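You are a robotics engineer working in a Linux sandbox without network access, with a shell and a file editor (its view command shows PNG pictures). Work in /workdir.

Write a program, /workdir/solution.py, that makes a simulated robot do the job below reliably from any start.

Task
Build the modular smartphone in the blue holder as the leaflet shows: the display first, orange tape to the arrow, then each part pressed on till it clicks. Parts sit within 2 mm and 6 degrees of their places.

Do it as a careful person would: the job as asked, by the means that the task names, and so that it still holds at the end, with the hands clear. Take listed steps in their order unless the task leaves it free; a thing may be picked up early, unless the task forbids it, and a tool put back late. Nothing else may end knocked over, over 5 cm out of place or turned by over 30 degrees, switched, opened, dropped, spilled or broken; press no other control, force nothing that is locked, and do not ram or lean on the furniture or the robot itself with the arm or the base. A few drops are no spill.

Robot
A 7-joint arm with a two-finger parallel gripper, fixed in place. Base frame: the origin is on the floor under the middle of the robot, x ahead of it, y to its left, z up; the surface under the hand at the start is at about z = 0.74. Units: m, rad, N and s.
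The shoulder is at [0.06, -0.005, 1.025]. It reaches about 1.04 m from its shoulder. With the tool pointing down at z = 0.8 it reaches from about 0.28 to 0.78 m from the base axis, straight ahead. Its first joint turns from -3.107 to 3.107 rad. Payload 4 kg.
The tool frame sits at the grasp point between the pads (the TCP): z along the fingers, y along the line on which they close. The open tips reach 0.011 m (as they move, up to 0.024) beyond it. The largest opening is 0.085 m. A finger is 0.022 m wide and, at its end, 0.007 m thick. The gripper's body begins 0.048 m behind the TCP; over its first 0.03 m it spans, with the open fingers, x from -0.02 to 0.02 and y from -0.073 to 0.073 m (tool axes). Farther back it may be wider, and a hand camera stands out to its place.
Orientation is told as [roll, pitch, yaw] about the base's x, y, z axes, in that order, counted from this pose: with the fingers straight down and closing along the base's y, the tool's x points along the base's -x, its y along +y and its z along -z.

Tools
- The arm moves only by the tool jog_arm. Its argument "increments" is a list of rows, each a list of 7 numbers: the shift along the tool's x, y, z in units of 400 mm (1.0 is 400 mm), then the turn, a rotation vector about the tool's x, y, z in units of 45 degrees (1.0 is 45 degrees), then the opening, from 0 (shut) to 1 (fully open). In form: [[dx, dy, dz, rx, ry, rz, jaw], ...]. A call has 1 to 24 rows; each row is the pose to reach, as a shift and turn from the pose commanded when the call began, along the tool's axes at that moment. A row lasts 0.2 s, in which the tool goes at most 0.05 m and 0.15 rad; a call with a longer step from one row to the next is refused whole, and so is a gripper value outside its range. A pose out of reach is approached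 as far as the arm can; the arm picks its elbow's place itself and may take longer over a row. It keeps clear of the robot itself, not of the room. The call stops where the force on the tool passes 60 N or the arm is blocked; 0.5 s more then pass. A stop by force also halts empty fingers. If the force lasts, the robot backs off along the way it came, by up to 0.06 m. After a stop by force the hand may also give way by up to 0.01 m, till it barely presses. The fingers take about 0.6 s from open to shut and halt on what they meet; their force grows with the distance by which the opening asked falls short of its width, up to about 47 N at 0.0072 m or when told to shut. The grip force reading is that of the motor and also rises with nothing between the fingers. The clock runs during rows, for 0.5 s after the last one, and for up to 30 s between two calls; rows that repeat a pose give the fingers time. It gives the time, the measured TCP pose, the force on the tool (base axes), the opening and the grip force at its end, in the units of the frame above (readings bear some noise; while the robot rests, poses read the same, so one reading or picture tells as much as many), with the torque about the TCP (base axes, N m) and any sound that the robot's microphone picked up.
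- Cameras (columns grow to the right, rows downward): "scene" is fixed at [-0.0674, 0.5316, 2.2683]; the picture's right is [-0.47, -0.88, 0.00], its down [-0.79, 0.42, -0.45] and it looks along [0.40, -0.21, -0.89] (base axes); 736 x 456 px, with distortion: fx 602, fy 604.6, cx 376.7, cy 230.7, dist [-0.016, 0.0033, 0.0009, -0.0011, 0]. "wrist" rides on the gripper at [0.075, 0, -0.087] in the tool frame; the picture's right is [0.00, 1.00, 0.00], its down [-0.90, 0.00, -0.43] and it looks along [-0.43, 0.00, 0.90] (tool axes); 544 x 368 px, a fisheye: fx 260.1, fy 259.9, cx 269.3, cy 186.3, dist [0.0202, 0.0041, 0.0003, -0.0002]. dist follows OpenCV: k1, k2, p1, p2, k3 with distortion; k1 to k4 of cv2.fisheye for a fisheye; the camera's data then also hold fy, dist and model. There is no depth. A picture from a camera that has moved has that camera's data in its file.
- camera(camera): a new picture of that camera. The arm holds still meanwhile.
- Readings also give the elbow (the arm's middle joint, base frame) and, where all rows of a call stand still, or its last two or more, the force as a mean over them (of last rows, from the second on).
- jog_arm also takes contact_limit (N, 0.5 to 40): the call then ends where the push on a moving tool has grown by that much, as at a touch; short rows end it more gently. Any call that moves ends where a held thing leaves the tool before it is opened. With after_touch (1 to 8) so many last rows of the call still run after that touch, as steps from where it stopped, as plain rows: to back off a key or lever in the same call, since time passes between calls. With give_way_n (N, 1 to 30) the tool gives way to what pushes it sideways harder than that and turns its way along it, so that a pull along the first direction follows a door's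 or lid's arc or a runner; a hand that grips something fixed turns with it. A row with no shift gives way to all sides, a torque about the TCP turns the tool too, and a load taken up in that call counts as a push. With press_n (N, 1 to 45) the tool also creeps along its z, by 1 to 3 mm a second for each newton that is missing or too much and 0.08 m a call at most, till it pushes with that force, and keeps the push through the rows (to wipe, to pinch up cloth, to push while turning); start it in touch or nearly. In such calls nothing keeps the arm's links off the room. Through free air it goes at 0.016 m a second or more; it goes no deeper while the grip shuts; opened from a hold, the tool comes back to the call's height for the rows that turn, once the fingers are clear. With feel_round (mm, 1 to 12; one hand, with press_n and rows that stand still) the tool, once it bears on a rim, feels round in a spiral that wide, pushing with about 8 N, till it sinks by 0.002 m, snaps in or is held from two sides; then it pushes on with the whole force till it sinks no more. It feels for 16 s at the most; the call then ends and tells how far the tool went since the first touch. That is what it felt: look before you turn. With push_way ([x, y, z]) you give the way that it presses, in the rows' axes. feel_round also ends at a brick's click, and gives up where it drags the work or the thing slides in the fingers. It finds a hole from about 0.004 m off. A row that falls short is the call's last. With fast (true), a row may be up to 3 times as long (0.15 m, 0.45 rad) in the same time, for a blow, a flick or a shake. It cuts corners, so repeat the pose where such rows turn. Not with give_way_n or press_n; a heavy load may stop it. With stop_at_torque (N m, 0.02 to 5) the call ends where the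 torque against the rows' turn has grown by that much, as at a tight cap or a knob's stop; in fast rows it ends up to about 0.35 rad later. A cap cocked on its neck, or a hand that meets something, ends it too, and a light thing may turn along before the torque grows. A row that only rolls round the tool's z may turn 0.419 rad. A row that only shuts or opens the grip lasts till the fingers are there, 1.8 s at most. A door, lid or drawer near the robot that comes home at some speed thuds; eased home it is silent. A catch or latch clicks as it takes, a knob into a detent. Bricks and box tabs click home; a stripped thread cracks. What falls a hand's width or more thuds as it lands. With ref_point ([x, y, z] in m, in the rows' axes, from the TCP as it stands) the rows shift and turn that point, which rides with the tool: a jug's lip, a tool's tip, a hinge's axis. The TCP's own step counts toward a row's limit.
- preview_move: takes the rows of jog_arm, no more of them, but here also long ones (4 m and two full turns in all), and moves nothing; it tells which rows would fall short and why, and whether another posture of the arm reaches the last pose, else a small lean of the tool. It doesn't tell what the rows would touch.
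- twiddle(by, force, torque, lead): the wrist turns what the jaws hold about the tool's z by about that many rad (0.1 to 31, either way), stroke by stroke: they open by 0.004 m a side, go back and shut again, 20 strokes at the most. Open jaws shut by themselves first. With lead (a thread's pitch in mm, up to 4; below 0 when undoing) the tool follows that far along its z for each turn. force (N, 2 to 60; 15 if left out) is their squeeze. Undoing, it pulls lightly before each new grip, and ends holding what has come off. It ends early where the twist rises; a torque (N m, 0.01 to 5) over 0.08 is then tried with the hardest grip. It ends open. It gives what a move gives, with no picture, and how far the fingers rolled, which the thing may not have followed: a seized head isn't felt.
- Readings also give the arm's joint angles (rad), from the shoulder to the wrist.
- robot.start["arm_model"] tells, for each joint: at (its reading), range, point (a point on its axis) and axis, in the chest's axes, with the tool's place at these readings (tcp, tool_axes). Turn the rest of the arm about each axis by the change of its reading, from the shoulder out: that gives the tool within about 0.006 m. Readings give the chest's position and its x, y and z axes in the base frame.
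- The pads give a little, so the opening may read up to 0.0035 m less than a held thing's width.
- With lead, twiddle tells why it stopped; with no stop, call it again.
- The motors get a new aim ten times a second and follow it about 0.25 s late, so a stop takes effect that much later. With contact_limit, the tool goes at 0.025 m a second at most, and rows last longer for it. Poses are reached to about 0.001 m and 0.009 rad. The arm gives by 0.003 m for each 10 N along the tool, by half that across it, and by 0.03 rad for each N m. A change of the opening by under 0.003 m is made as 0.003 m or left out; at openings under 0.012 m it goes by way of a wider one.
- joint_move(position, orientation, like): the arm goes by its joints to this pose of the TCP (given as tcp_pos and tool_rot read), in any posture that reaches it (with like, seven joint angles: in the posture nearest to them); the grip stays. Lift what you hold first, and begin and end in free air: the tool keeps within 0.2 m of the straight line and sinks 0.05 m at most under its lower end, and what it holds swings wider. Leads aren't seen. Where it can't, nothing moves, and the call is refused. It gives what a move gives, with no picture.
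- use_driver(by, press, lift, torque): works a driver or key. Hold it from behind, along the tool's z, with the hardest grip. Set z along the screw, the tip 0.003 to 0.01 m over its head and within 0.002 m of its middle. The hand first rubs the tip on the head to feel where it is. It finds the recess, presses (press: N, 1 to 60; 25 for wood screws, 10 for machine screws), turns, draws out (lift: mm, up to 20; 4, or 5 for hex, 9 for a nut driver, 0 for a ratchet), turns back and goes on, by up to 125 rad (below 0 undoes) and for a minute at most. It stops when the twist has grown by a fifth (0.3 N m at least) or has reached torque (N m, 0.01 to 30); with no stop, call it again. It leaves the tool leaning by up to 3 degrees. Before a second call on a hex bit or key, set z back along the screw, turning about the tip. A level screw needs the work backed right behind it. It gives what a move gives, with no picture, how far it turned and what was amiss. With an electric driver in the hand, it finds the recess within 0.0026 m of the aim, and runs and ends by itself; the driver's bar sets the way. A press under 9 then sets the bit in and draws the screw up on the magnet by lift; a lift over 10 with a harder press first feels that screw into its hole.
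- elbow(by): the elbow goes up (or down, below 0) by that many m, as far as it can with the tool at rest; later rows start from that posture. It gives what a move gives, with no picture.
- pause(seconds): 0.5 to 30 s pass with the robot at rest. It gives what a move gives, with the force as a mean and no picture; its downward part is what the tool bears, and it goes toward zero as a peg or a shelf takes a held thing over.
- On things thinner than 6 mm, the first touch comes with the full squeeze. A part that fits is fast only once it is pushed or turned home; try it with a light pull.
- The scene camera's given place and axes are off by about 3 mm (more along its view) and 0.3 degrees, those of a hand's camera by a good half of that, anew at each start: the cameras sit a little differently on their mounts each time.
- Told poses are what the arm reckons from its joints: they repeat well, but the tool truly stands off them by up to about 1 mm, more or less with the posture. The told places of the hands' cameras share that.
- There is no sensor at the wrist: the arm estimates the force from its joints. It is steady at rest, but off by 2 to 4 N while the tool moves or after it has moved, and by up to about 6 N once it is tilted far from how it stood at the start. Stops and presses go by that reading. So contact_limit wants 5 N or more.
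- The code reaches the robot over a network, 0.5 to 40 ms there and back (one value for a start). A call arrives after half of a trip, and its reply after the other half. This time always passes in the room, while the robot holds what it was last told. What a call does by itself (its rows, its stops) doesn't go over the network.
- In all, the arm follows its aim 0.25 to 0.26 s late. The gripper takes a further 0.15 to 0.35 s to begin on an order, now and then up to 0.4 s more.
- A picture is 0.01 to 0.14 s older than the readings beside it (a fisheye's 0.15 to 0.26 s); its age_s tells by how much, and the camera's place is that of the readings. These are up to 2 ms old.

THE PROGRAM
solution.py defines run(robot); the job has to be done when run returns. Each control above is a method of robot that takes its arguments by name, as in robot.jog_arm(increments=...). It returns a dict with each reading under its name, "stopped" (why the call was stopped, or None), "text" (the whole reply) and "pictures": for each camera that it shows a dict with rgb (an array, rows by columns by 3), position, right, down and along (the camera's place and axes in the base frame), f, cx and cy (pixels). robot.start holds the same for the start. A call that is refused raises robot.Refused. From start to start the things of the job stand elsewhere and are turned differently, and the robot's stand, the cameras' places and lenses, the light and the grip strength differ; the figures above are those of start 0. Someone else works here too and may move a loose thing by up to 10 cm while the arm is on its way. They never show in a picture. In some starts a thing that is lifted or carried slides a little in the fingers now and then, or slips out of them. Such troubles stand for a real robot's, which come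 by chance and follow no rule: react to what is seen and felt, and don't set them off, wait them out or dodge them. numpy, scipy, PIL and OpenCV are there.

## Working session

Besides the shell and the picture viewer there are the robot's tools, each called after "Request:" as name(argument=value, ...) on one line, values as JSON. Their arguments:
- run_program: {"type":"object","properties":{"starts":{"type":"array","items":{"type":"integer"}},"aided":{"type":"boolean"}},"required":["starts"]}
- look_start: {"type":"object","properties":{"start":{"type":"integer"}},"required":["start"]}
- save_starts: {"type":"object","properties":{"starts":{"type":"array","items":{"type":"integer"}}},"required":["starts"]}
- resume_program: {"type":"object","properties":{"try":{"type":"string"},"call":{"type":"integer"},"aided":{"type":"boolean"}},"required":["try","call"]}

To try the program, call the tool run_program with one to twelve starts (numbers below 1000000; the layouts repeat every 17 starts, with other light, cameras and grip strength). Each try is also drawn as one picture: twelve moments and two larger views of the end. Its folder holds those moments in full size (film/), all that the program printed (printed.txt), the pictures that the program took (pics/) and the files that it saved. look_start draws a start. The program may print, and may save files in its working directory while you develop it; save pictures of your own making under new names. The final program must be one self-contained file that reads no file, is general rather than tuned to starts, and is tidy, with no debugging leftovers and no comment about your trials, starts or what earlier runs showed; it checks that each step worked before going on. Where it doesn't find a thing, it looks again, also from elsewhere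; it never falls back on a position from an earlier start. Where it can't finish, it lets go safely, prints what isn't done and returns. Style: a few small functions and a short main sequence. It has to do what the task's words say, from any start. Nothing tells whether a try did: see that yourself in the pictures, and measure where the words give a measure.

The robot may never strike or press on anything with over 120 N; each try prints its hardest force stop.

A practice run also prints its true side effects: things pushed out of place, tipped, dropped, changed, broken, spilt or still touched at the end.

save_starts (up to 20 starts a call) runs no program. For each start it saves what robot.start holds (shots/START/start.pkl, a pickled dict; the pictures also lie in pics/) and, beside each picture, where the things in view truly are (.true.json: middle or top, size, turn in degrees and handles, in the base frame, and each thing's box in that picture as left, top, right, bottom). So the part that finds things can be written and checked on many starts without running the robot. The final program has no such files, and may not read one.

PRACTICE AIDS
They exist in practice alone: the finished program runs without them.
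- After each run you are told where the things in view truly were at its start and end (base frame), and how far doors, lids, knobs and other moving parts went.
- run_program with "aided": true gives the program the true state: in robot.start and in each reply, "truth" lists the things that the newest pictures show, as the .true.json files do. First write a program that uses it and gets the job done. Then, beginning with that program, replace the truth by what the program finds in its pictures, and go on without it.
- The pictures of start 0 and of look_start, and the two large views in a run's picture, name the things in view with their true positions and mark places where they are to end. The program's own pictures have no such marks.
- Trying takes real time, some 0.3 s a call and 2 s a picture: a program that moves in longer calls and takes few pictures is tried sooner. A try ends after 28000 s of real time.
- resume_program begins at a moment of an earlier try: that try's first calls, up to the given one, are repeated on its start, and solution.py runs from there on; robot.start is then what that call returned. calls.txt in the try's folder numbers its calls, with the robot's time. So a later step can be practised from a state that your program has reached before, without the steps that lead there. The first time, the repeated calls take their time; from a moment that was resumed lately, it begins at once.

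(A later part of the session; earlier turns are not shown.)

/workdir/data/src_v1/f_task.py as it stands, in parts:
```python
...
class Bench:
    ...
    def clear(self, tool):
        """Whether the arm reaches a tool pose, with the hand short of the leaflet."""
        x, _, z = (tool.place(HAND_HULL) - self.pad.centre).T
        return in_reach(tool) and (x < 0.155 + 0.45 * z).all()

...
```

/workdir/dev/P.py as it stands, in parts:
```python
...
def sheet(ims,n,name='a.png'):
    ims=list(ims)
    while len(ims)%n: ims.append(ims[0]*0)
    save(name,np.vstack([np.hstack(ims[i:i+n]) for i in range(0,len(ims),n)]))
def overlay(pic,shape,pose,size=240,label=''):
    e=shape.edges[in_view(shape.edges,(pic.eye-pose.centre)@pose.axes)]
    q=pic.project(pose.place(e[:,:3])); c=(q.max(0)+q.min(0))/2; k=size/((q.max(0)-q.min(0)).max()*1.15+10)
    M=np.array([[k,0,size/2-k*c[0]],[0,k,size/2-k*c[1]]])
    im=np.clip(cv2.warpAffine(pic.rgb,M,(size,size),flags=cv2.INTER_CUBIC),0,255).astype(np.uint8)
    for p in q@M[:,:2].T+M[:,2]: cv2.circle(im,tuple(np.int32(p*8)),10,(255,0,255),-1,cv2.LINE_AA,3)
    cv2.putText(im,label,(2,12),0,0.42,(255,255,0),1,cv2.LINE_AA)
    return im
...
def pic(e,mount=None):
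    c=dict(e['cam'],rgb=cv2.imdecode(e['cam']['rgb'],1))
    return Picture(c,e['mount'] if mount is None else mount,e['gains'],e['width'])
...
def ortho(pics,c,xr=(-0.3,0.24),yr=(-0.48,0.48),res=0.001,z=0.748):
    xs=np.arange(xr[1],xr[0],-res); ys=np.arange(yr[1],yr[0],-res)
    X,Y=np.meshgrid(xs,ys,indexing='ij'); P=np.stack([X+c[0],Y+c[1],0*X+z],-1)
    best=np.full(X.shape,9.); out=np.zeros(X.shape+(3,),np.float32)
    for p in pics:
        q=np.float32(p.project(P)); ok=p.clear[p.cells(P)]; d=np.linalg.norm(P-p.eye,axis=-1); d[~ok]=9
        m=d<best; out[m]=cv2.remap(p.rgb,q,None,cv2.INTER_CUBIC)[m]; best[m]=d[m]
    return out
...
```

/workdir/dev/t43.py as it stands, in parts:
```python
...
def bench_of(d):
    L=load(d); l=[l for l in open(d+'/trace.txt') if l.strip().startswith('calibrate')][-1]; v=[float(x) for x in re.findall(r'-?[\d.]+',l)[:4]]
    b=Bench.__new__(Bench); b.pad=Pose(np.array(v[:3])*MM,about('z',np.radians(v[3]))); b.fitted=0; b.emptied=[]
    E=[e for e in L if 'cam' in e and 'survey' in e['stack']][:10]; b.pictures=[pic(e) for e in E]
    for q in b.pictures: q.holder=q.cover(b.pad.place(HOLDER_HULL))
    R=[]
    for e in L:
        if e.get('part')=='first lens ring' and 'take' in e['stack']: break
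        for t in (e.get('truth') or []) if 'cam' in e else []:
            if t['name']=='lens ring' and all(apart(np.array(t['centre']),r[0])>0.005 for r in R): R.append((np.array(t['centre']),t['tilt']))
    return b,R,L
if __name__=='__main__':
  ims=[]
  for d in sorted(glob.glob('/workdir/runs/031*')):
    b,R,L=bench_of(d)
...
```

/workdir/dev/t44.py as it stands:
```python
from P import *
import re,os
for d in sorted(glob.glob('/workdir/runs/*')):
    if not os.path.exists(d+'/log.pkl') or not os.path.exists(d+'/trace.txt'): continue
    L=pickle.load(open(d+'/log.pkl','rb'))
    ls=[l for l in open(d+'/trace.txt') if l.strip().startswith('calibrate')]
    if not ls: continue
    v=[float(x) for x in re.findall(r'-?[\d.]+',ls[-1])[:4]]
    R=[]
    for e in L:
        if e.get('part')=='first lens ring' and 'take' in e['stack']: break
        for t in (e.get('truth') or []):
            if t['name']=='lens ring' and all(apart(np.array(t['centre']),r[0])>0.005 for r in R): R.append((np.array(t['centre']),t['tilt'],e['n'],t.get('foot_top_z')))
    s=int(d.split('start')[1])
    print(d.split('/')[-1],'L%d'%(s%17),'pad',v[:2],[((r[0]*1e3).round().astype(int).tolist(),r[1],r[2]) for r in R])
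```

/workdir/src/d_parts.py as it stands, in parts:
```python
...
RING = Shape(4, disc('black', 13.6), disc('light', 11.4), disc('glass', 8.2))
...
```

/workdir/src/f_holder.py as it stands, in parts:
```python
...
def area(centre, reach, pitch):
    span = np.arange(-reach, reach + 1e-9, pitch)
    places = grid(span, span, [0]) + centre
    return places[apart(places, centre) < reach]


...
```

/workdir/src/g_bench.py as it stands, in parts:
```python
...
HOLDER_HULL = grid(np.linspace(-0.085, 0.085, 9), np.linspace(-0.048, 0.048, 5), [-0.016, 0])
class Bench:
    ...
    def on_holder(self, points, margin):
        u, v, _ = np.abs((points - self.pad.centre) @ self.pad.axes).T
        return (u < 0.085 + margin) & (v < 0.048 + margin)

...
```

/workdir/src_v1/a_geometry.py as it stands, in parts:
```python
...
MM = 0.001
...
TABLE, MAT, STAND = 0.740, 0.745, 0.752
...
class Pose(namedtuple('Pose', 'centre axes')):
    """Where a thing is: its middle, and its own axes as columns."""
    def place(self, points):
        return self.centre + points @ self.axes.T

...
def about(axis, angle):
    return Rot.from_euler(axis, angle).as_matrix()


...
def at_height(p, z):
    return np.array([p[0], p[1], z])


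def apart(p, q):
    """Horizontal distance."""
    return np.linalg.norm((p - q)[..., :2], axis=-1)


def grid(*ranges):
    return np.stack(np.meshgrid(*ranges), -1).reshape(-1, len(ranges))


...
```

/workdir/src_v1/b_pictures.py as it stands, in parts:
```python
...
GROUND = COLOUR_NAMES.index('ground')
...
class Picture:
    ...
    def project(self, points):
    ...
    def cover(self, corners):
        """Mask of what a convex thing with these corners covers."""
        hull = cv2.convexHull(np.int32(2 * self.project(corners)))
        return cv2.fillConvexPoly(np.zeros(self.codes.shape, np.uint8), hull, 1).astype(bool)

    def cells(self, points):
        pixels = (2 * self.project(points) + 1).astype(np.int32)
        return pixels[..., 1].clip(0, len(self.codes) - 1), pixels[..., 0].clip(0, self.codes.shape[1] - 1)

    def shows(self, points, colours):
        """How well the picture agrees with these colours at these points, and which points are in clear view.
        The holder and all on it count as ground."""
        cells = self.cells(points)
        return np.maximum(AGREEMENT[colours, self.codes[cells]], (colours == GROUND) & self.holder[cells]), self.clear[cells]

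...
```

Request:
run_program(starts=[38,39,41,42,43,44,45,47], aided=true)

```text
start 38: the program ran to its end; ended at 120 s after 100 calls; force stops 0; side effects: none; picture: runs/036_start38/film.png
truly, at the start (base frame, m): display module middle [0.508, 0.395, 0.753], turned -92.0 degrees; core frame middle [0.603, 0.392, 0.754], turned -92.0 degrees; speaker module middle [0.542, -0.007, 0.755], turned -88.0 degrees; charging port module middle [0.543, -0.058, 0.755], turned -88.0 degrees; vibration motor middle [0.544, -0.11, 0.755], turned -88.0 degrees; module bracket middle [0.721, -0.158, 0.754], turned -88.0 degrees; logic board middle [0.505, 0.281, 0.753], turned -92.0 degrees; processor shield middle [0.546, -0.162, 0.754], turned -88.0 degrees; sim holder middle [0.598, -0.057, 0.754], turned -88.0 degrees; wide camera middle [0.599, -0.109, 0.754], turned -88.0 degrees; zoom camera middle [0.601, -0.161, 0.754], turned -88.0 degrees; earpiece module middle [0.652, -0.004, 0.754], turned -88.0 degrees; slim battery middle [0.6, 0.278, 0.755], turned -92.0 degrees; charging coil middle [0.695, 0.275, 0.754], turned -92.0 degrees; teal back shell middle [0.698, 0.389, 0.755], turned -92.0 degrees; camera bezel middle [0.719, -0.08, 0.754], turned -88.0 degrees
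truly, at the end (base frame, m): display module middle [0.508, 0.395, 0.753], turned -92.0 degrees; core frame middle [0.603, 0.392, 0.754], turned -92.0 degrees; speaker module middle [0.542, -0.007, 0.755], turned -88.0 degrees; charging port module middle [0.543, -0.058, 0.755], turned -88.0 degrees; vibration motor middle [0.544, -0.11, 0.755], turned -88.0 degrees; module bracket middle [0.721, -0.158, 0.754], turned -88.0 degrees; logic board middle [0.505, 0.281, 0.753], turned -92.0 degrees; processor shield middle [0.546, -0.162, 0.754], turned -88.0 degrees; radio shield middle [0.597, -0.005, 0.754], turned -88.0 degrees; sim holder middle [0.598, -0.057, 0.754], turned -88.0 degrees; wide camera middle [0.599, -0.109, 0.754], turned -88.0 degrees; zoom camera middle [0.601, -0.161, 0.754], turned -88.0 degrees; earpiece module middle [0.652, -0.004, 0.754], turned -88.0 degrees; slim battery middle [0.6, 0.278, 0.755], turned -92.0 degrees; charging coil middle [0.695, 0.275, 0.754], turned -92.0 degrees; teal back shell middle [0.698, 0.389, 0.755], turned -92.0 degrees
calls 100 snaps 0 pops 0 last None real 88 cpu 4

start 39: the program ran to its end; ended at 124 s after 102 calls; force stops 0; side effects: none; picture: runs/036_start39/film.png
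truly, at the start (base frame, m): display module middle [0.512, 0.296, 0.753], turned -92.0 degrees; core frame middle [0.607, 0.293, 0.754], turned -92.0 degrees; speaker module middle [0.47, -0.115, 0.755], turned -82.0 degrees; charging port module middle [0.478, -0.166, 0.755], turned -82.0 degrees; vibration motor middle [0.485, -0.218, 0.755], turned -82.0 degrees; module bracket middle [0.666, -0.245, 0.754], turned -82.0 degrees; logic board middle [0.509, 0.182, 0.753], turned -92.0 degrees; processor shield middle [0.492, -0.269, 0.754], turned -82.0 degrees; radio shield middle [0.525, -0.107, 0.754], turned -82.0 degrees; sim holder middle [0.532, -0.159, 0.754], turned -82.0 degrees; wide camera middle [0.54, -0.21, 0.754], turned -82.0 degrees; zoom camera middle [0.547, -0.262, 0.754], turned -82.0 degrees; earpiece module middle [0.579, -0.099, 0.754], turned -82.0 degrees; slim battery middle [0.604, 0.18, 0.755], turned -92.0 degrees; charging coil middle [0.699, 0.177, 0.754], turned -92.0 degrees; teal back shell middle [0.702, 0.291, 0.755], turned -92.0 degrees
truly, at the end (base frame, m): display module middle [0.512, 0.296, 0.753], turned -92.0 degrees; core frame middle [0.607, 0.293, 0.754], turned -92.0 degrees; speaker module middle [0.47, -0.115, 0.755], turned -82.0 degrees; charging port module middle [0.478, -0.166, 0.755], turned -82.0 degrees; vibration motor middle [0.485, -0.218, 0.755], turned -82.0 degrees; module bracket middle [0.666, -0.245, 0.754], turned -82.0 degrees; logic board middle [0.509, 0.182, 0.753], turned -92.0 degrees; processor shield middle [0.492, -0.269, 0.754], turned -82.0 degrees; radio shield middle [0.525, -0.107, 0.754], turned -82.0 degrees; sim holder middle [0.532, -0.159, 0.754], turned -82.0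 degrees; wide camera middle [0.54, -0.21, 0.754], turned -82.0 degrees; zoom camera middle [0.547, -0.262, 0.754], turned -82.0 degrees; earpiece module middle [0.579, -0.099, 0.754], turned -82.0 degrees; slim battery middle [0.604, 0.18, 0.755], turned -92.0 degrees; charging coil middle [0.699, 0.177, 0.754], turned -92.0 degrees; teal back shell middle [0.702, 0.291, 0.755], turned -92.0 degrees
calls 102 snaps 0 pops 0 last None real 98 cpu 5

start 41: the program ran to its end; ended at 138 s after 107 calls; force stops 0; side effects: none; picture: runs/036_start41/film.png
truly, at the start (base frame, m): display module middle [0.478, 0.381, 0.753], turned -88.0 degrees; core frame middle [0.573, 0.385, 0.754], turned -88.0 degrees; speaker module middle [0.487, -0.005, 0.755], turned -90.0 degrees; charging port module middle [0.487, -0.057, 0.755], turned -90.0 degrees; vibration motor middle [0.487, -0.109, 0.755], turned -90.0 degrees; module bracket middle [0.662, -0.161, 0.754], turned -90.0 degrees; logic board middle [0.483, 0.267, 0.753], turned -88.0 degrees; processor shield middle [0.487, -0.161, 0.754], turned -90.0 degrees; radio shield middle [0.542, -0.005, 0.754], turned -90.0 degrees; sim holder middle [0.542, -0.057, 0.754], turned -90.0 degrees; wide camera middle [0.542, -0.109, 0.754], turned -90.0 degrees; zoom camera middle [0.542, -0.161, 0.754], turned -90.0 degrees; earpiece module middle [0.597, -0.005, 0.754], turned -90.0 degrees; slim battery middle [0.578, 0.271, 0.755], turned -88.0 degrees; charging coil middle [0.673, 0.275, 0.754], turned -88.0 degrees; teal back shell middle [0.668, 0.389, 0.755], turned -88.0 degrees
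truly, at the end (base frame, m): display module middle [0.478, 0.381, 0.753], turned -88.0 degrees; core frame middle [0.573, 0.385, 0.754], turned -88.0 degrees; speaker module middle [0.487, -0.005, 0.755], turned -90.0 degrees; charging port module middle [0.487, -0.057, 0.755], turned -90.0 degrees; vibration motor middle [0.487, -0.109, 0.755], turned -90.0 degrees; module bracket middle [0.662, -0.161, 0.754], turned -90.0 degrees; logic board middle [0.483, 0.267, 0.753], turned -88.0 degrees; processor shield middle [0.487, -0.161, 0.754], turned -90.0 degrees; radio shield middle [0.542, -0.005, 0.754], turned -90.0 degrees; sim holder middle [0.542, -0.057, 0.754], turned -90.0 degrees; wide camera middle [0.542, -0.109, 0.754], turned -90.0 degrees; zoom camera middle [0.542, -0.161, 0.754], turned -90.0 degrees; earpiece module middle [0.597, -0.005, 0.754], turned -90.0 degrees; slim battery middle [0.578, 0.271, 0.755], turned -88.0 degrees; charging coil middle [0.673, 0.275, 0.754], turned -88.0 degrees; teal back shell middle [0.668, 0.389, 0.755], turned -88.0 degrees
calls 107 snaps 0 pops 0 last None real 99 cpu 5

start 42: the program ran to its end; ended at 128 s after 104 calls; force stops 0; side effects: none; picture: runs/036_start42/film.png
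truly, at the start (base frame, m): display module middle [0.485, 0.348, 0.753], turned -92.0 degrees; core frame middle [0.58, 0.345, 0.754], turned -92.0 degrees; speaker module middle [0.453, -0.067, 0.755], turned -80.0 degrees; charging port module middle [0.462, -0.118, 0.755], turned -80.0 degrees; vibration motor middle [0.471, -0.17, 0.755], turned -80.0 degrees; module bracket middle [0.652, -0.19, 0.754], turned -80.0 degrees; logic board middle [0.482, 0.234, 0.753], turned -92.0 degrees; processor shield middle [0.48, -0.221, 0.754], turned -80.0 degrees; radio shield middle [0.507, -0.058, 0.754], turned -80.0 degrees; sim holder middle [0.516, -0.109, 0.754], turned -80.0 degrees; wide camera middle [0.525, -0.16, 0.754], turned -80.0 degrees; zoom camera middle [0.534, -0.211, 0.754], turned -80.0 degrees; earpiece module middle [0.561, -0.048, 0.754], turned -80.0 degrees; slim battery middle [0.577, 0.231, 0.755], turned -92.0 degrees; charging coil middle [0.672, 0.229, 0.754], turned -92.0 degrees; teal back shell middle [0.675, 0.343, 0.755], turned -92.0 degrees
truly, at the end (base frame, m): display module middle [0.485, 0.348, 0.753], turned -92.0 degrees; core frame middle [0.58, 0.345, 0.754], turned -92.0 degrees; speaker module middle [0.453, -0.067, 0.755], turned -80.0 degrees; charging port module middle [0.462, -0.118, 0.755], turned -80.0 degrees; vibration motor middle [0.471, -0.17, 0.755], turned -80.0 degrees; module bracket middle [0.652, -0.19, 0.754], turned -80.0 degrees; logic board middle [0.482, 0.234, 0.753], turned -92.0 degrees; processor shield middle [0.48, -0.221, 0.754], turned -80.0 degrees; radio shield middle [0.507, -0.058, 0.754], turned -80.0 degrees; sim holder middle [0.516, -0.109, 0.754], turned -80.0 degrees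; wide camera middle [0.525, -0.16, 0.754], turned -80.0 degrees; zoom camera middle [0.534, -0.211, 0.754], turned -80.0 degrees; earpiece module middle [0.561, -0.048, 0.754], turned -80.0 degrees; slim battery middle [0.577, 0.231, 0.755], turned -92.0 degrees; charging coil middle [0.672, 0.229, 0.754], turned -92.0 degrees; teal back shell middle [0.675, 0.343, 0.755], turned -92.0 degrees
calls 104 snaps 0 pops 0 last None real 99 cpu 5

start 43: the program ran to its end; ended at 125 s after 104 calls; force stops 0; side effects: none; picture: runs/036_start43/film.png
truly, at the start (base frame, m): display module middle [0.535, 0.336, 0.753], turned -91.0 degrees; core frame middle [0.63, 0.335, 0.754], turned -91.0 degrees; speaker module middle [0.54, -0.041, 0.755], turned -83.0 degrees; charging port module middle [0.546, -0.093, 0.755], turned -83.0 degrees; vibration motor middle [0.552, -0.145, 0.755], turned -83.0 degrees; module bracket middle [0.732, -0.175, 0.754], turned -83.0 degrees; logic board middle [0.533, 0.222, 0.753], turned -91.0 degrees; processor shield middle [0.559, -0.196, 0.754], turned -83.0 degrees; radio shield middle [0.594, -0.035, 0.754], turned -83.0 degrees; sim holder middle [0.601, -0.086, 0.754], turned -83.0 degrees; wide camera middle [0.607, -0.138, 0.754], turned -83.0 degrees; zoom camera middle [0.613, -0.189, 0.754], turned -83.0 degrees; earpiece module middle [0.649, -0.028, 0.754], turned -83.0 degrees; slim battery middle [0.628, 0.221, 0.755], turned -91.0 degrees; charging coil middle [0.723, 0.219, 0.754], turned -91.0 degrees; teal back shell middle [0.725, 0.333, 0.755], turned -91.0 degrees
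truly, at the end (base frame, m): display module middle [0.535, 0.336, 0.753], turned -91.0 degrees; core frame middle [0.63, 0.335, 0.754], turned -91.0 degrees; speaker module middle [0.54, -0.041, 0.755], turned -83.0 degrees; charging port module middle [0.546, -0.093, 0.755], turned -83.0 degrees; vibration motor middle [0.552, -0.145, 0.755], turned -83.0 degrees; module bracket middle [0.732, -0.175, 0.754], turned -83.0 degrees; logic board middle [0.533, 0.222, 0.753], turned -91.0 degrees; processor shield middle [0.559, -0.196, 0.754], turned -83.0 degrees; radio shield middle [0.594, -0.035, 0.754], turned -83.0 degrees; sim holder middle [0.601, -0.086, 0.754], turned -83.0 degrees; wide camera middle [0.607, -0.138, 0.754], turned -83.0 degrees; zoom camera middle [0.613, -0.189, 0.754], turned -83.0 degrees; earpiece module middle [0.649, -0.028, 0.754], turned -83.0 degrees; slim battery middle [0.628, 0.221, 0.755], turned -91.0 degrees; charging coil middle [0.723, 0.219, 0.754], turned -91.0 degrees; teal back shell middle [0.725, 0.333, 0.755], turned -91.0 degrees
calls 104 snaps 0 pops 0 last None real 99 cpu 5

start 44: the program ran to its end; ended at 119 s after 99 calls; force stops 0; side effects: none; picture: runs/036_start44/film.png
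truly, at the start (base frame, m): display module middle [0.565, 0.397, 0.753], turned -90.0 degrees; core frame middle [0.66, 0.397, 0.754], turned -90.0 degrees; speaker module middle [0.539, 0.031, 0.755], turned -90.0 degrees; charging port module middle [0.54, -0.021, 0.755], turned -90.0 degrees; vibration motor middle [0.54, -0.073, 0.755], turned -90.0 degrees; module bracket middle [0.716, -0.123, 0.754], turned -90.0 degrees; logic board middle [0.565, 0.283, 0.753], turned -90.0 degrees; processor shield middle [0.541, -0.125, 0.754], turned -90.0 degrees; radio shield middle [0.594, 0.032, 0.754], turned -90.0 degrees; sim holder middle [0.595, -0.02, 0.754], turned -90.0 degrees; wide camera middle [0.595, -0.072, 0.754], turned -90.0 degrees; zoom camera middle [0.596, -0.124, 0.754], turned -90.0 degrees; earpiece module middle [0.649, 0.032, 0.754], turned -90.0 degrees; slim battery middle [0.66, 0.283, 0.755], turned -90.0 degrees; charging coil middle [0.755, 0.283, 0.754], turned -90.0 degrees; teal back shell middle [0.755, 0.397, 0.755], turned -90.0 degrees
truly, at the end (base frame, m): display module middle [0.565, 0.397, 0.753], turned -90.0 degrees; core frame middle [0.66, 0.397, 0.754], turned -90.0 degrees; speaker module middle [0.539, 0.031, 0.755], turned -90.0 degrees; charging port module middle [0.54, -0.021, 0.755], turned -90.0 degrees; vibration motor middle [0.54, -0.073, 0.755], turned -90.0 degrees; module bracket middle [0.716, -0.123, 0.754], turned -90.0 degrees; logic board middle [0.565, 0.283, 0.753], turned -90.0 degrees; processor shield middle [0.541, -0.125, 0.754], turned -90.0 degrees; radio shield middle [0.594, 0.032, 0.754], turned -90.0 degrees; sim holder middle [0.595, -0.02, 0.754], turned -90.0 degrees;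 wide camera middle [0.595, -0.072, 0.754], turned -90.0 degrees; zoom camera middle [0.596, -0.124, 0.754], turned -90.0 degrees; earpiece module middle [0.649, 0.032, 0.754], turned -90.0 degrees; slim battery middle [0.66, 0.283, 0.755], turned -90.0 degrees; charging coil middle [0.755, 0.283, 0.754], turned -90.0 degrees; teal back shell middle [0.755, 0.397, 0.755], turned -90.0 degrees
calls 99 snaps 0 pops 0 last None real 95 cpu 4

start 45: the program ran to its end; ended at 124 s after 104 calls; force stops 0; side effects: none; picture: runs/036_start45/film.png
truly, at the start (base frame, m): display module middle [0.42, 0.447, 0.753], turned -91.0 degrees; core frame middle [0.514, 0.445, 0.754], turned -91.0 degrees; speaker module middle [0.441, 0.05, 0.755], turned -90.0 degrees; charging port module middle [0.441, -0.002, 0.755], turned -90.0 degrees; vibration motor middle [0.442, -0.054, 0.755], turned -90.0 degrees; module bracket middle [0.617, -0.105, 0.754], turned -90.0 degrees; logic board middle [0.417, 0.333, 0.753], turned -91.0 degrees; processor shield middle [0.442, -0.106, 0.754], turned -90.0 degrees; radio shield middle [0.496, 0.05, 0.754], turned -90.0 degrees; sim holder middle [0.496, -0.002, 0.754], turned -90.0 degrees; wide camera middle [0.497, -0.054, 0.754], turned -90.0 degrees; zoom camera middle [0.497, -0.106, 0.754], turned -90.0 degrees; earpiece module middle [0.551, 0.051, 0.754], turned -90.0 degrees; slim battery middle [0.512, 0.331, 0.755], turned -91.0 degrees; charging coil middle [0.607, 0.328, 0.754], turned -91.0 degrees; teal back shell middle [0.609, 0.442, 0.755], turned -91.0 degrees
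truly, at the end (base frame, m): display module middle [0.42, 0.447, 0.753], turned -91.0 degrees; core frame middle [0.514, 0.445, 0.754], turned -91.0 degrees; speaker module middle [0.441, 0.05, 0.755], turned -90.0 degrees; charging port module middle [0.441, -0.002, 0.755], turned -90.0 degrees; vibration motor middle [0.442, -0.054, 0.755], turned -90.0 degrees; module bracket middle [0.617, -0.105, 0.754], turned -90.0 degrees; logic board middle [0.417, 0.333, 0.753], turned -91.0 degrees; processor shield middle [0.442, -0.106, 0.754], turned -90.0 degrees; radio shield middle [0.496, 0.05, 0.754], turned -90.0 degrees; sim holder middle [0.496, -0.002, 0.754], turned -90.0 degrees; wide camera middle [0.497, -0.054, 0.754], turned -90.0 degrees; zoom camera middle [0.497, -0.106, 0.754], turned -90.0 degrees; earpiece module middle [0.551, 0.051, 0.754], turned -90.0 degrees; slim battery middle [0.512, 0.331, 0.755], turned -91.0 degrees; charging coil middle [0.607, 0.328, 0.754], turned -91.0 degrees; teal back shell middle [0.609, 0.442, 0.755], turned -91.0 degrees
calls 104 snaps 0 pops 0 last None real 94 cpu 5

start 47: the program ran to its end; ended at 126 s after 101 calls; force stops 0; side effects: none; picture: runs/036_start47/film.png
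truly, at the start (base frame, m): display module middle [0.473, 0.333, 0.753], turned -90.0 degrees; core frame middle [0.568, 0.333, 0.754], turned -90.0 degrees; speaker module middle [0.438, -0.037, 0.755], turned -87.0 degrees; charging port module middle [0.441, -0.089, 0.755], turned -87.0 degrees; vibration motor middle [0.443, -0.141, 0.755], turned -87.0 degrees; module bracket middle [0.62, -0.185, 0.754], turned -87.0 degrees; logic board middle [0.472, 0.219, 0.753], turned -90.0 degrees; processor shield middle [0.445, -0.193, 0.754], turned -87.0 degrees; radio shield middle [0.493, -0.035, 0.754], turned -87.0 degrees; sim holder middle [0.496, -0.087, 0.754], turned -87.0 degrees; wide camera middle [0.498, -0.139, 0.754], turned -87.0 degrees; zoom camera middle [0.5, -0.191, 0.754], turned -87.0 degrees; earpiece module middle [0.548, -0.032, 0.754], turned -87.0 degrees; slim battery middle [0.567, 0.219, 0.755], turned -90.0 degrees; charging coil middle [0.662, 0.218, 0.754], turned -90.0 degrees; teal back shell middle [0.663, 0.332, 0.755], turned -90.0 degrees
truly, at the end (base frame, m): display module middle [0.473, 0.333, 0.753], turned -90.0 degrees; core frame middle [0.568, 0.333, 0.754], turned -90.0 degrees; speaker module middle [0.438, -0.037, 0.755], turned -87.0 degrees; charging port module middle [0.441, -0.089, 0.755], turned -87.0 degrees; vibration motor middle [0.443, -0.141, 0.755], turned -87.0 degrees; module bracket middle [0.62, -0.185, 0.754], turned -87.0 degrees; logic board middle [0.472, 0.219, 0.753], turned -90.0 degrees; processor shield middle [0.445, -0.193, 0.754], turned -87.0 degrees; radio shield middle [0.493, -0.035, 0.754], turned -87.0 degrees; sim holder middle [0.496, -0.087, 0.754], turned -87.0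 degrees; wide camera middle [0.498, -0.139, 0.754], turned -87.0 degrees; zoom camera middle [0.5, -0.191, 0.754], turned -87.0 degrees; earpiece module middle [0.548, -0.032, 0.754], turned -87.0 degrees; slim battery middle [0.567, 0.219, 0.755], turned -90.0 degrees; charging coil middle [0.662, 0.218, 0.754], turned -90.0 degrees; teal back shell middle [0.663, 0.332, 0.755], turned -90.0 degrees
calls 101 snaps 0 pops 0 last None real 93 cpu 5
```

```bash
cd /workdir/dev && export OMP_NUM_THREADS=1 && python3 t44.py | grep 036 && cat > t45.py <<'E'
from t43 import *
ims=[]
for d in sorted(glob.glob('/workdir/runs/036*')):
    b,R,L=bench_of(d)
    P=[pic(e) for e in L if 'cam' in e and ('survey' in e['stack'] or 'far' in e['stack'])]
    im=np.clip(ortho(P,b.pad.centre,xr=(-0.27,0.39),yr=(-0.5,0.1),z=0.742),0,255).astype(np.uint8)
    for c,t in R:
        q=(c-b.pad.centre)*1e3; cv2.circle(im,(int(100-q[1]),int(390-q[0])),16,(255,0,255),1)
    im=cv2.resize(im,None,fx=0.75,fy=0.75,interpolation=cv2.INTER_AREA); cv2.putText(im,d[-2:],(5,20),0,0.7,(255,255,0),2)
    ims.append(im)
sheet(ims,4)
E
python3 t45.py
```

```text
036_start38 L4 pad [635.5, 144.5] [([476, -191, 742], 0, 22)]
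036_start39 L5 pad [636.1, 44.4] [([469, -10, 742], 0, 16), ([751, 54, 742], 0, 16)]
036_start41 L7 pad [585.1, 145.3] [([478, 131, 742], 0, 22)]
036_start42 L8 pad [585.6, 95.1] [([515, -129, 747], 0, 13), ([607, -86, 747], 0, 13)]
036_start43 L9 pad [685.4, 93.8] []
036_start44 L10 pad [685.3, 145.1] [([768, 100, 742], 0, 19)]
036_start45 L11 pad [535.8, 194.6] [([416, 105, 742], 0, 16), ([378, 54, 742], 0, 22)]
036_start47 L13 pad [585.5, 95.8] [([648, -104, 747], 0, 10), ([487, 120, 742], 0, 16)]
```

View /workdir/view/a.png

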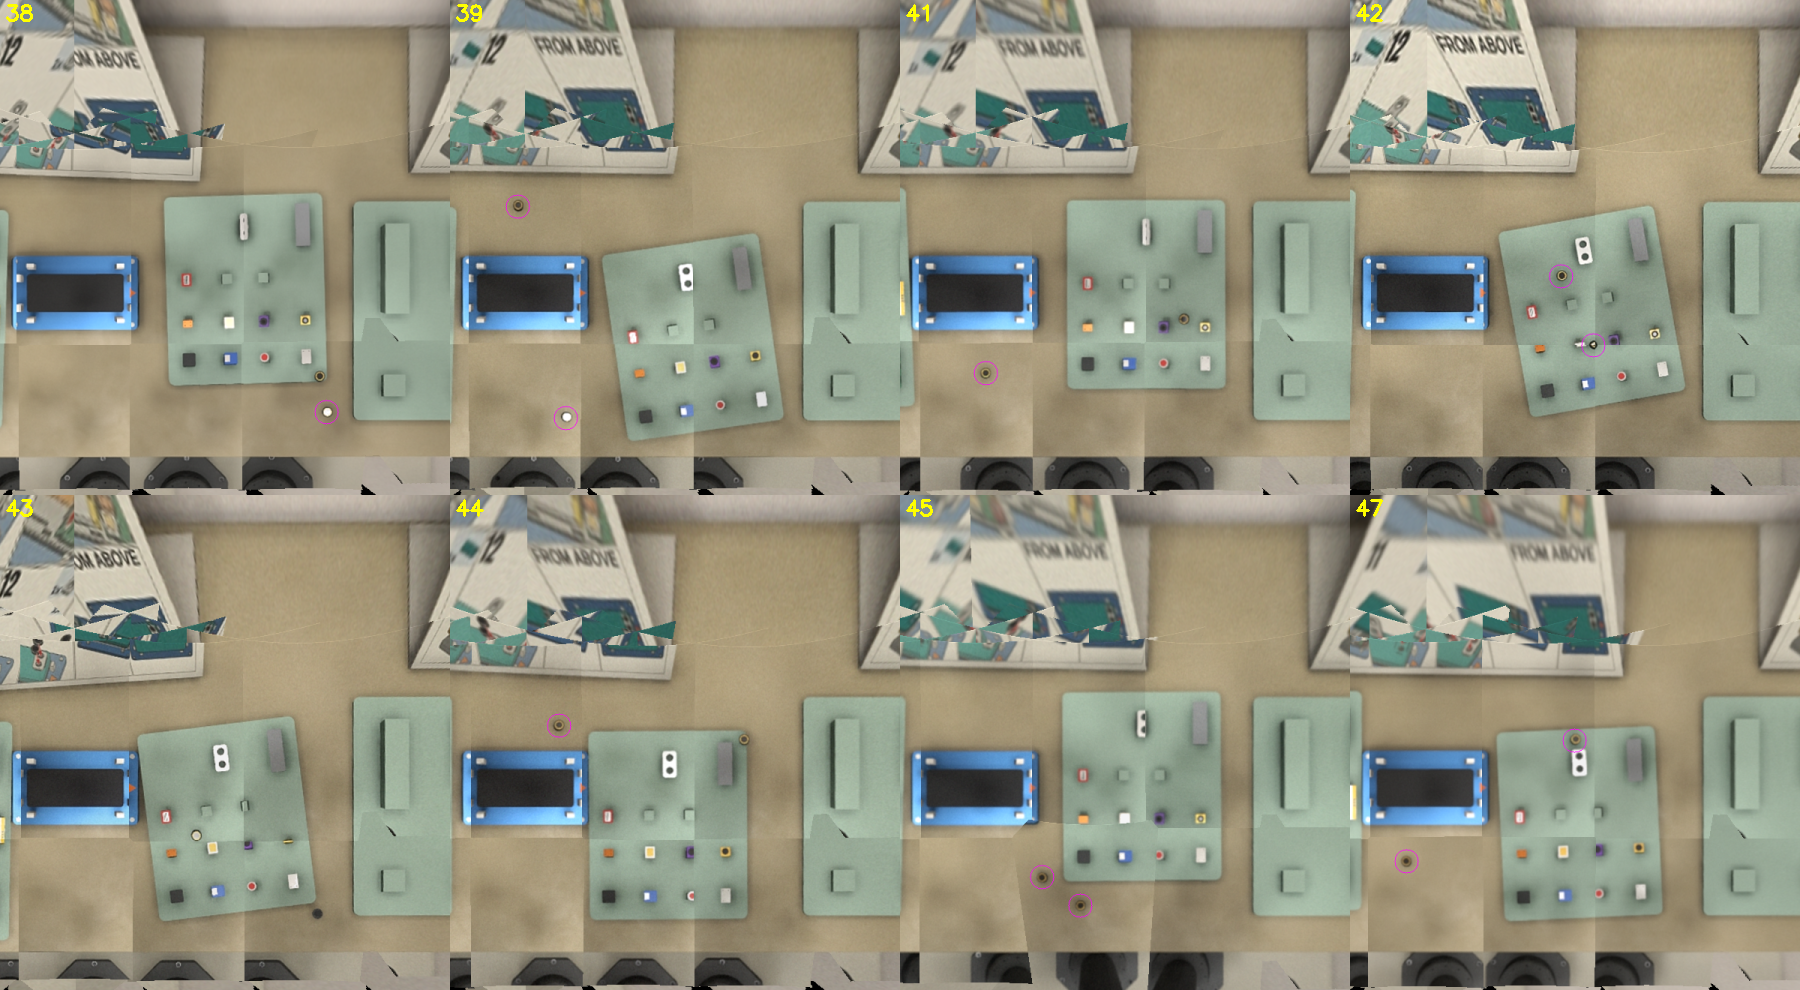

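```bash
cd /workdir/dev && export OMP_NUM_THREADS=1 && cat > t46.py <<'E'
from t43 import *
def specks(picture, places):
    rays = about('z', np.arange(12) * np.pi / 6)[:, :, 0]
    middle, rim, beyond = (np.float32(places[:, None] + rays * r * MM) for r in (2, 6, 10.5))
    colours = [cv2.remap(picture.rgb, picture.project(points), None, cv2.INTER_LINEAR) for points in (middle, rim, beyond)]
    contrast = np.linalg.norm(np.array(colours[:2]) - colours[2], axis=-1).clip(0, 120).mean(0) / 120
    marks = np.quantile(contrast * np.prod(picture.shows(beyond, GROUND), 0), 0.3, axis=1)
    return marks
for d in sorted(glob.glob('/workdir/runs/036*')+glob.glob('/workdir/runs/031*')+glob.glob('/workdir/runs/019*')):
    b,R,L=bench_of(d); t0=time.time()
    P=b.pictures+[pic(e) for e in L if 'cam' in e and 'far' in e['stack']]
    others={}
    for e in L:
        for t in e.get('truth') or []:
            if t['name']!='lens ring': others.setdefault(t['name'],np.array(t['centre']))
    F=[]
    for q in P:
        places=area(at_height(q.eye,MAT+2*MM),0.3,2*MM) 
        x,y,_=(places-b.pad.centre).T
        places=places[(x>-0.25)&(x<0.35)&(y>-0.45)&(y<0.34)&~b.on_holder(places,0)&q.clear[q.cells(places)]]
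        m=np.concatenate([specks(q,places[i:i+30000]) for i in range(0,len(places),30000)])
        F+=[(m[k],places[k]) for k in np.flatnonzero(m>0.12)]
    seen=list(others.values()); out=[]
    for m,p in sorted(F,key=lambda f:-f[0]):
        if all(apart(p,s)>0.015 for s in seen):
            seen.append(p); out.append('%.2f%s%s'%(m,((p-b.pad.centre)[:2]*1e3).round().astype(int).tolist(),'*' if any(apart(p,c)<0.012 for c,_ in R) else ''))
    print(d[-2:],'%.0fs'%(time.time()-t0),' '.join(out[:7]).replace(', ',','))
E
python3 t46.py
```

```text
18 7s 1.00[-71,-47] 0.85[97,-66] 0.81[-18,-408] 0.78[-20,-86] 0.77[82,-406] 0.75[-12,86] 0.65[-7,-220]
23 6s 1.00[-171,-82]* 1.00[-165,-20]* 0.93[-19,-410] 0.89[21,86] 0.83[-141,-149] 0.78[83,-412] 0.78[-7,89]
29 7s 0.91[-13,86] 0.90[-8,-241]* 0.83[116,-42]* 0.79[18,87] 0.77[-20,-411] 0.72[82,-411] 0.67[-105,150]
31 8s 0.83[-208,-145]* 0.79[83,-409] 0.72[-19,-409] 0.72[-10,85] 0.72[-13,-87] 0.71[19,87] 0.70[50,-252]*
32 9s 0.93[-19,-187]* 0.85[101,-35]* 0.79[-152,-147] 0.72[-21,87] 0.72[17,87] 0.69[83,-409] 0.67[-21,-411]
33 7s 1.00[-109,-60]* 0.86[147,-323]* 0.75[-19,85] 0.74[19,85] 0.73[-19,-411] 0.71[83,-411] 0.69[-36,117]
34 6s 0.83[-179,-154]* 0.78[-20,-410] 0.71[-126,140] 0.67[-131,-406] 0.66[84,-410] 0.65[44,88] 0.64[38,-322]*
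35 6s 1.00[-71,-44]* 0.90[-10,-86] 0.85[99,-65]* 0.82[-12,87] 0.80[-19,-410] 0.77[81,-410] 0.68[-120,-407]
36 9s 1.00[-119,-65]* 0.80[-11,87] 0.78[19,86] 0.71[-47,-251] 0.70[-19,-410] 0.65[-43,86] 0.64[-129,-407]
37 7s 1.00[-136,-42]* 0.90[-70,-176]* 0.79[82,-410] 0.77[-18,-410] 0.72[5,-252] 0.72[-10,86] 0.67[-43,86]
38 8s 0.69[16,89] 0.68[42,89] 0.67[-12,86] 0.67[-112,-325] 0.65[-158,-335]* 0.64[-122,-408] 0.64[84,-411]
39 9s 1.00[-166,-60]* 0.89[19,85] 0.83[40,90] 0.82[113,7]* 0.82[-19,85] 0.79[-19,-411] 0.73[83,-409]
41 8s 1.00[-109,-21]* 0.86[-35,-279] 0.85[-19,-410] 0.75[-10,87] 0.72[83,-410] 0.67[12,-249] 0.65[-130,-405]
42 9s 1.00[23,-181]* 0.98[-68,-224]* 0.97[22,86] 0.84[-20,-410] 0.79[84,-410] 0.73[-20,88] 0.69[-8,-242]
43 9s 0.98[-167,-318] 0.94[-61,-160] 0.90[-19,-411] 0.75[-18,-85] 0.73[83,-411] 0.66[-22,-222] 0.66[-47,109]
44 8s 0.88[-20,-410] 0.88[80,-49]* 0.81[82,-410] 0.76[64,-293] 0.73[-10,87] 0.73[-146,-130] 0.71[16,88]
45 8s 0.97[-120,-94]* 0.90[20,85] 0.88[-156,-144]* 0.77[-18,-409] 0.76[82,-409] 0.75[39,90] 0.74[-20,85]
47 9s 0.97[-100,21]* 0.88[-20,85] 0.79[19,-86] 0.78[61,-199]* 0.77[-146,-148] 0.76[-10,-86] 0.70[20,85]
```

```bash
cd /workdir/dev && export OMP_NUM_THREADS=1 && python3 - <<'E'
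s=open('t46.py').read()
s=s.replace("""    marks = np.quantile(contrast * np.prod(picture.shows(beyond, GROUND), 0), 0.3, axis=1)""","""    ground, clear = picture.shows(beyond, GROUND)
    marks = np.quantile(contrast * ground, 0.2, axis=1) * clear.all(1)""").replace("&~b.on_holder(places,0)&q.clear[q.cells(places)]","&~q.holder[q.cells(places)]").replace("    others={}","    for q in P: q.holder=q.cover(b.pad.place(HOLDER_HULL))\n    others={}")
open('t46.py','w').write(s)
E
python3 t46.py
```

```text
18 4s 1.00[-72,-42] 0.82[97,-66] 0.63[-116,-404] 0.62[-132,-404] 0.61[-7,-218] 0.58[-6,-168] 0.55[-10,-88]
23 4s 1.00[-171,-82]* 1.00[-165,-20]* 0.64[-33,-230] 0.61[-129,-407] 0.56[-29,-178] 0.55[-128,156] 0.54[-65,-99]
29 4s 0.87[-8,-241]* 0.82[116,-42]* 0.65[-44,-232] 0.60[-121,-406] 0.60[-38,-183] 0.55[-12,-107] 0.55[160,102]
31 5s 0.81[-208,-145]* 0.65[-130,-407] 0.61[-27,-230] 0.59[-11,-180] 0.55[-114,-407] 0.54[-17,-406] 0.54[-207,-129]
32 5s 0.92[-19,-187]* 0.81[101,-35]* 0.62[-49,-183] 0.61[-118,-407] 0.60[-49,-236] 0.57[-134,-407] 0.53[-40,-105]
33 4s 1.00[-109,-60]* 0.83[147,-326]* 0.67[4,-217] 0.64[-130,-407] 0.58[-19,-406] 0.57[-114,-407] 0.56[0,-165]
34 4s 0.81[-179,-154]* 0.65[-131,-406] 0.62[38,-322]* 0.59[28,-210] 0.56[-177,-138] 0.56[-115,-406] 0.53[-52,-81]
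35 4s 1.00[-71,-44]* 0.84[99,-65]* 0.68[-6,-224] 0.67[-120,-407] 0.60[-14,-172] 0.57[-136,-407] 0.55[-116,-106]
36 5s 0.97[-119,-65]* 0.66[-51,-251] 0.62[-129,-407] 0.60[-47,-197] 0.59[31,-228] 0.56[-113,-407] 0.54[-72,-119]
37 4s 0.95[-136,-40]* 0.89[-70,-176]* 0.63[-118,-406] 0.62[7,-248] 0.61[3,-198] 0.57[-127,-121] 0.55[-134,-408]
38 5s 0.63[-158,-337]* 0.62[20,-194] 0.61[-112,-325] 0.61[-120,-408] 0.61[22,-248] 0.56[-136,-408] 0.54[162,145]
39 5s 1.00[-166,-60]* 0.79[113,7]* 0.70[-43,-243] 0.63[-51,-191] 0.60[-132,-407] 0.57[-162,-45]* 0.56[34,-213]
41 5s 1.00[-109,-21]* 0.84[-33,-279] 0.64[-126,-405] 0.62[14,-249] 0.56[14,-197] 0.55[-69,-117] 0.55[-19,-407]
42 4s 1.00[23,-181]* 0.87[-68,-224]* 0.66[-8,-240] 0.63[-18,-190] 0.58[-71,-117] 0.57[-131,-129] 0.57[81,-407]
43 4s 0.98[-167,-318] 0.92[-61,-160] 0.60[-115,-408] 0.60[-23,-220] 0.59[-133,-406] 0.58[-27,-168] 0.57[-25,-426]
44 4s 0.85[82,-49]* 0.74[64,-293] 0.64[-37,-211] 0.63[-130,-407] 0.61[-35,-159] 0.55[-114,-407] 0.54[82,-407]
45 4s 0.94[-120,-94]* 0.87[-156,-144]* 0.67[-120,-406] 0.63[16,-243] 0.63[12,-190] 0.57[-136,-406] 0.54[-18,-408]
47 5s 0.94[-100,21]* 0.76[63,-200]* 0.65[-34,-226] 0.62[-130,-407] 0.57[-38,-174] 0.55[-114,-407] 0.53[-19,-407]
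```

```bash
cd /workdir/dev && export OMP_NUM_THREADS=1 && python3 - <<'E'
s=open('t46.py').read()
a=s.index('def specks'); b=s.index('for d in')
s=s[:a]+'''def specks(picture, places):
    rays = about('z', np.arange(12) * np.pi / 6)[:, :, 0]
    circles = np.float32([places[:, None] + rays * radius * MM for radius in (2, 6.2, 10.5)])
    middle, rim, beyond = (cv2.remap(picture.rgb[..., 1], pixels, None, cv2.INTER_LINEAR) for pixels in picture.project(circles))
    contrast = np.clip(1 - rim / beyond, 0, 0.5) + np.clip(np.maximum(1 - middle / beyond, (middle - 210) / 80), 0, 0.5)
    ground, clear = picture.shows(circles[2], GROUND)
    return np.quantile(contrast * ground, 0.2, axis=1) * clear.all(1)
'''+s[b:]
s=s.replace("0.3,2*MM)","0.3,1.5*MM)")
open('t46.py','w').write(s)
E
python3 t46.py 2>&1 | grep -v Warn
```

```text
  contrast = np.clip(1 - rim / beyond, 0, 0.5) + np.clip(np.maximum(1 - middle / beyond, (middle - 210) / 80), 0, 0.5)
  contrast = np.clip(1 - rim / beyond, 0, 0.5) + np.clip(np.maximum(1 - middle / beyond, (middle - 210) / 80), 0, 0.5)
18 4s 1.00[-67,-45] 0.82[98,-66] 0.65[-18,-405] 0.62[-72,-30] 0.60[-7,-219] 0.59[85,-405] 0.58[-117,-404]
23 3s 1.00[-171,-83]* 1.00[-165,-20]* 0.62[-125,-406] 0.60[-34,-178] 0.59[-34,-231] 0.52[-20,-407] 0.52[-24,-429]
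29 4s 0.85[-10,-239]* 0.82[117,-42]* 0.64[-121,-407] 0.58[-45,-233] 0.57[-38,-182] 0.54[-65,-97] 0.53[-35,-103]
31 5s 0.79[-208,-143]* 0.64[-21,-408] 0.59[84,-408] 0.57[-130,-407] 0.56[-24,-230] 0.54[52,-249]* 0.54[25,-109]
32 6s 0.87[-20,-187]* 0.80[101,-37]* 0.60[35,-292] 0.59[-119,-407] 0.58[-46,-237] 0.55[-49,-184] 0.55[77,-406]
33 3s 0.96[-109,-60]* 0.83[147,-322]* 0.62[-130,-407] 0.60[3,-217] 0.57[-115,-407] 0.53[0,-164] 0.51[77,-406]
34 3s 0.75[-179,-153]* 0.69[39,-323]* 0.65[-20,-411] 0.63[-130,-406] 0.59[34,114] 0.55[-177,-138] 0.55[65,147]
35 4s 0.98[-68,-45]* 0.83[98,-66]* 0.65[80,-408] 0.65[-20,-413] 0.65[-118,-408] 0.64[-6,-224] 0.60[-133,-408]
36 5s 0.95[-119,-65]* 0.62[-52,-251] 0.60[-130,-407] 0.56[-45,-199] 0.55[-115,-407] 0.53[-69,-119] 0.51[-50,-119]
37 4s 0.98[-137,-42]* 0.88[-69,-177]* 0.61[-118,-406] 0.61[7,-249] 0.58[3,-198] 0.56[81,-408] 0.55[-133,-406]
38 5s 0.67[-112,-327] 0.61[-121,-408] 0.59[18,-247] 0.59[-158,-334]* 0.56[-136,-408] 0.56[19,-195] 0.51[77,-406]
39 5s 0.96[-166,-60]* 0.82[113,6]* 0.62[-43,-242] 0.60[-51,-191] 0.57[-133,-122] 0.55[-87,-115] 0.54[111,21]
41 4s 0.95[-108,-21]* 0.80[-33,-279] 0.65[-17,-408] 0.59[-128,-406] 0.57[84,-411] 0.57[8,-196] 0.56[11,-248]
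42 4s 0.92[23,-181]* 0.87[-69,-224]* 0.62[-132,-407] 0.61[-9,-242] 0.58[-19,-189] 0.55[-117,-407] 0.54[42,-99]
43 4s 0.94[-168,-320] 0.93[-62,-161] 0.58[-132,-407] 0.57[-25,-221] 0.55[-117,-407] 0.54[85,-409] 0.53[-24,-426]
44 4s 0.85[81,-49]* 0.69[63,-292] 0.68[12,-261] 0.64[83,-408] 0.60[-37,-213] 0.57[-19,-408] 0.57[-121,-408]
45 5s 0.88[-120,-95]* 0.82[-156,-144]* 0.67[-20,-407] 0.65[82,-407] 0.60[-122,-406] 0.58[18,-243] 0.58[-156,-129]
47 5s 0.89[-99,21]* 0.77[63,-199]* 0.60[-129,-408] 0.59[-35,-227] 0.55[-19,-409] 0.55[-37,-174] 0.53[83,-407]
```

```bash
cd /workdir/dev && export OMP_NUM_THREADS=1 && cat > t47.py <<'E'
exec(open('t46.py').read().split('for d in')[0])
ims=[]
for r,pts in [('036_start38',[(-112,-327),(-121,-408),(18,-247),(-158,-334)]),('031_start34',[(-20,-411),(39,-323),(34,114),(-177,-138)])]:
    b,R,L=bench_of('/workdir/runs/'+r)
    for x,y in pts:
        p=at_height(b.pad.centre+[x*MM,y*MM,0],MAT+2*MM); pl=area(p,0.004,MM)
        S=sorted([(specks(q,pl).max(),i) for i,q in enumerate(b.pictures)],reverse=True)
        for m,i in S[:3]: ims.append(overlay(b.pictures[i],RING,Pose(p,np.eye(3)),150,'%.2f'%m))
sheet(ims,12)
E
python3 t47.py 2>&1 | grep -v -i "warn\|contrast"
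```

```text
(no output)
```

View /workdir/view/a.png

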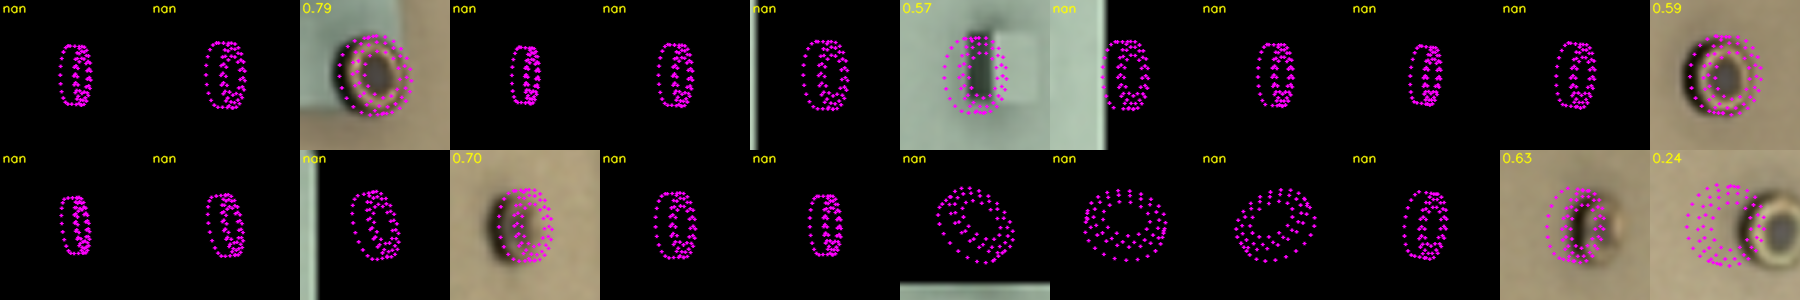

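```bash
cd /workdir/dev && export OMP_NUM_THREADS=1 && cat > t46.py <<'E'
from t43 import *
def ring_marks(pictures, places):
    rays = about('z', np.arange(12) * np.pi / 6)[:, :, 0]
    sums, weights = np.zeros((2, len(places)))
    for picture in pictures:
        distances = apart(places, picture.eye)
        near = np.argsort(distances)[:30000]
        circles = np.float32([places[near, None] + rays * radius * MM for radius in (2, 6.2, 10.5)])
        middle, rim, beyond = (cv2.remap(picture.rgb[..., 1], pixels, None, cv2.INTER_LINEAR) + 1 for pixels in picture.project(circles))
        contrast = np.clip(1 - rim / beyond, 0, 0.5) + np.clip(np.maximum(1 - middle / beyond, (middle - 210) / 80), 0, 0.5)
        ground, clear = picture.shows(circles[2], GROUND)
        weight = clear.all(1) / (0.01 + distances[near] ** 2) ** 2
        sums[near] += weight * np.quantile(contrast * ground, 0.2, axis=1)
        weights[near] += weight
    return sums / (weights + 1)
if __name__=='__main__':
  for d in sorted(glob.glob('/workdir/runs/036*')+glob.glob('/workdir/runs/031*')+glob.glob('/workdir/runs/019*')):
    b,R,L=bench_of(d); t0=time.time()
    P=b.pictures+[pic(e) for e in L if 'cam' in e and 'far' in e['stack']]
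    for q in P: q.holder=q.cover(b.pad.place(HOLDER_HULL))
    others={}
    for e in L:
        for t in e.get('truth') or []:
            if t['name']!='lens ring': others.setdefault(t['name'],np.array(t['centre']))
    places=at_height(b.pad.centre,MAT)+grid(np.arange(-0.25,0.35,0.002),np.arange(-0.45,0.45,0.002),[0])
    places=places[~b.on_holder(places,0.003)]
    m=ring_marks(P,places)
    F=[(m[k],places[k]) for k in np.flatnonzero(m>0.12)]
    seen=list(others.values()); out=[]
    for m,p in sorted(F,key=lambda f:-f[0]):
        if all(apart(p,s)>0.015 for s in seen):
            seen.append(p); out.append('%.2f%s%s'%(m,((p-b.pad.centre)[:2]*1e3).round().astype(int).tolist(),'*' if any(apart(p,c)<0.012 for c,_ in R) else ''))
    print(d[-2:],'%.0fs'%(time.time()-t0),' '.join(out[:6]).replace(', ',','))
E
python3 t46.py 2>&1 | grep -v Warn
```

```text
18 1s 0.79[-70,-38] 0.63[100,-58] 0.55[6,448] 0.51[-2,-406] 0.50[46,-406] 0.50[14,-406]
23 1s 0.67[-172,-78]* 0.64[-166,-14]* 0.54[4,448] 0.50[-18,-408] 0.50[12,-408] 0.50[28,-408]
29 1s 0.72[118,-38]* 0.68[-10,-240]* 0.54[-52,448] 0.50[-50,400] 0.50[32,-408] 0.50[84,-408]
31 1s 0.51[80,-408] 0.50[4,-408] 0.50[-208,-140]* 0.50[56,-408] 0.50[26,-408] 0.49[-22,-408]
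32 1s 0.60[102,-32]* 0.50[2,-408] 0.50[24,-408] 0.50[40,-408] 0.50[58,-408] 0.50[78,-408]
33 1s 0.81[148,-326]* 0.59[-108,-56]* 0.55[4,448] 0.50[80,-408] 0.50[10,-408] 0.50[26,-408]
34 1s 0.55[6,448] 0.55[38,-326]* 0.48[84,-408] 0.46[30,-408] 0.46[66,-408] 0.44[-18,-408]
35 1s 0.84[-70,-40]* 0.59[100,-60]* 0.51[10,-408] 0.51[72,-408] 0.51[42,-408] 0.50[-6,-408]
36 1s 0.65[-118,-60]* 0.50[10,-408] 0.50[42,-408] 0.50[84,-408] 0.50[-8,-408] 0.50[60,-408]
37 1s 0.69[-68,-178]* 0.57[6,448] 0.57[-136,-36]* 0.50[-22,-408] 0.50[20,-408] 0.50[48,-408]
38 1s 0.65[-112,-326] 0.58[6,448] 0.50[-158,-334]* 0.50[80,-408] 0.50[10,-408] 0.50[54,-408]
39 1s 0.69[116,10]* 0.58[-166,-56]* 0.55[4,448] 0.50[78,-408] 0.50[52,-408] 0.50[2,-408]
41 1s 0.61[-108,-14]* 0.59[-34,-278] 0.50[30,-408] 0.50[-8,-408] 0.50[14,-408] 0.46[4,448]
42 1s 0.60[-68,-222]* 0.58[22,-180]* 0.50[66,-408] 0.50[-10,-408] 0.50[8,-408] 0.50[84,-408]
43 1s 0.81[-168,-322] 0.73[-60,-162] 0.54[4,448] 0.50[-18,-408] 0.50[48,-408] 0.50[84,-408]
44 1s 0.57[64,-292] 0.56[6,448] 0.55[82,-44]* 0.52[80,-408] 0.50[4,-408] 0.50[54,-408]
45 2s 0.64[-120,-90]* 0.60[-156,-140]* 0.59[6,448] 0.52[14,-408] 0.51[80,-408] 0.51[-50,400]
47 1s 0.67[-98,26]* 0.55[64,-198]* 0.51[6,448] 0.50[30,-408] 0.50[80,-408] 0.49[46,-408]
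```

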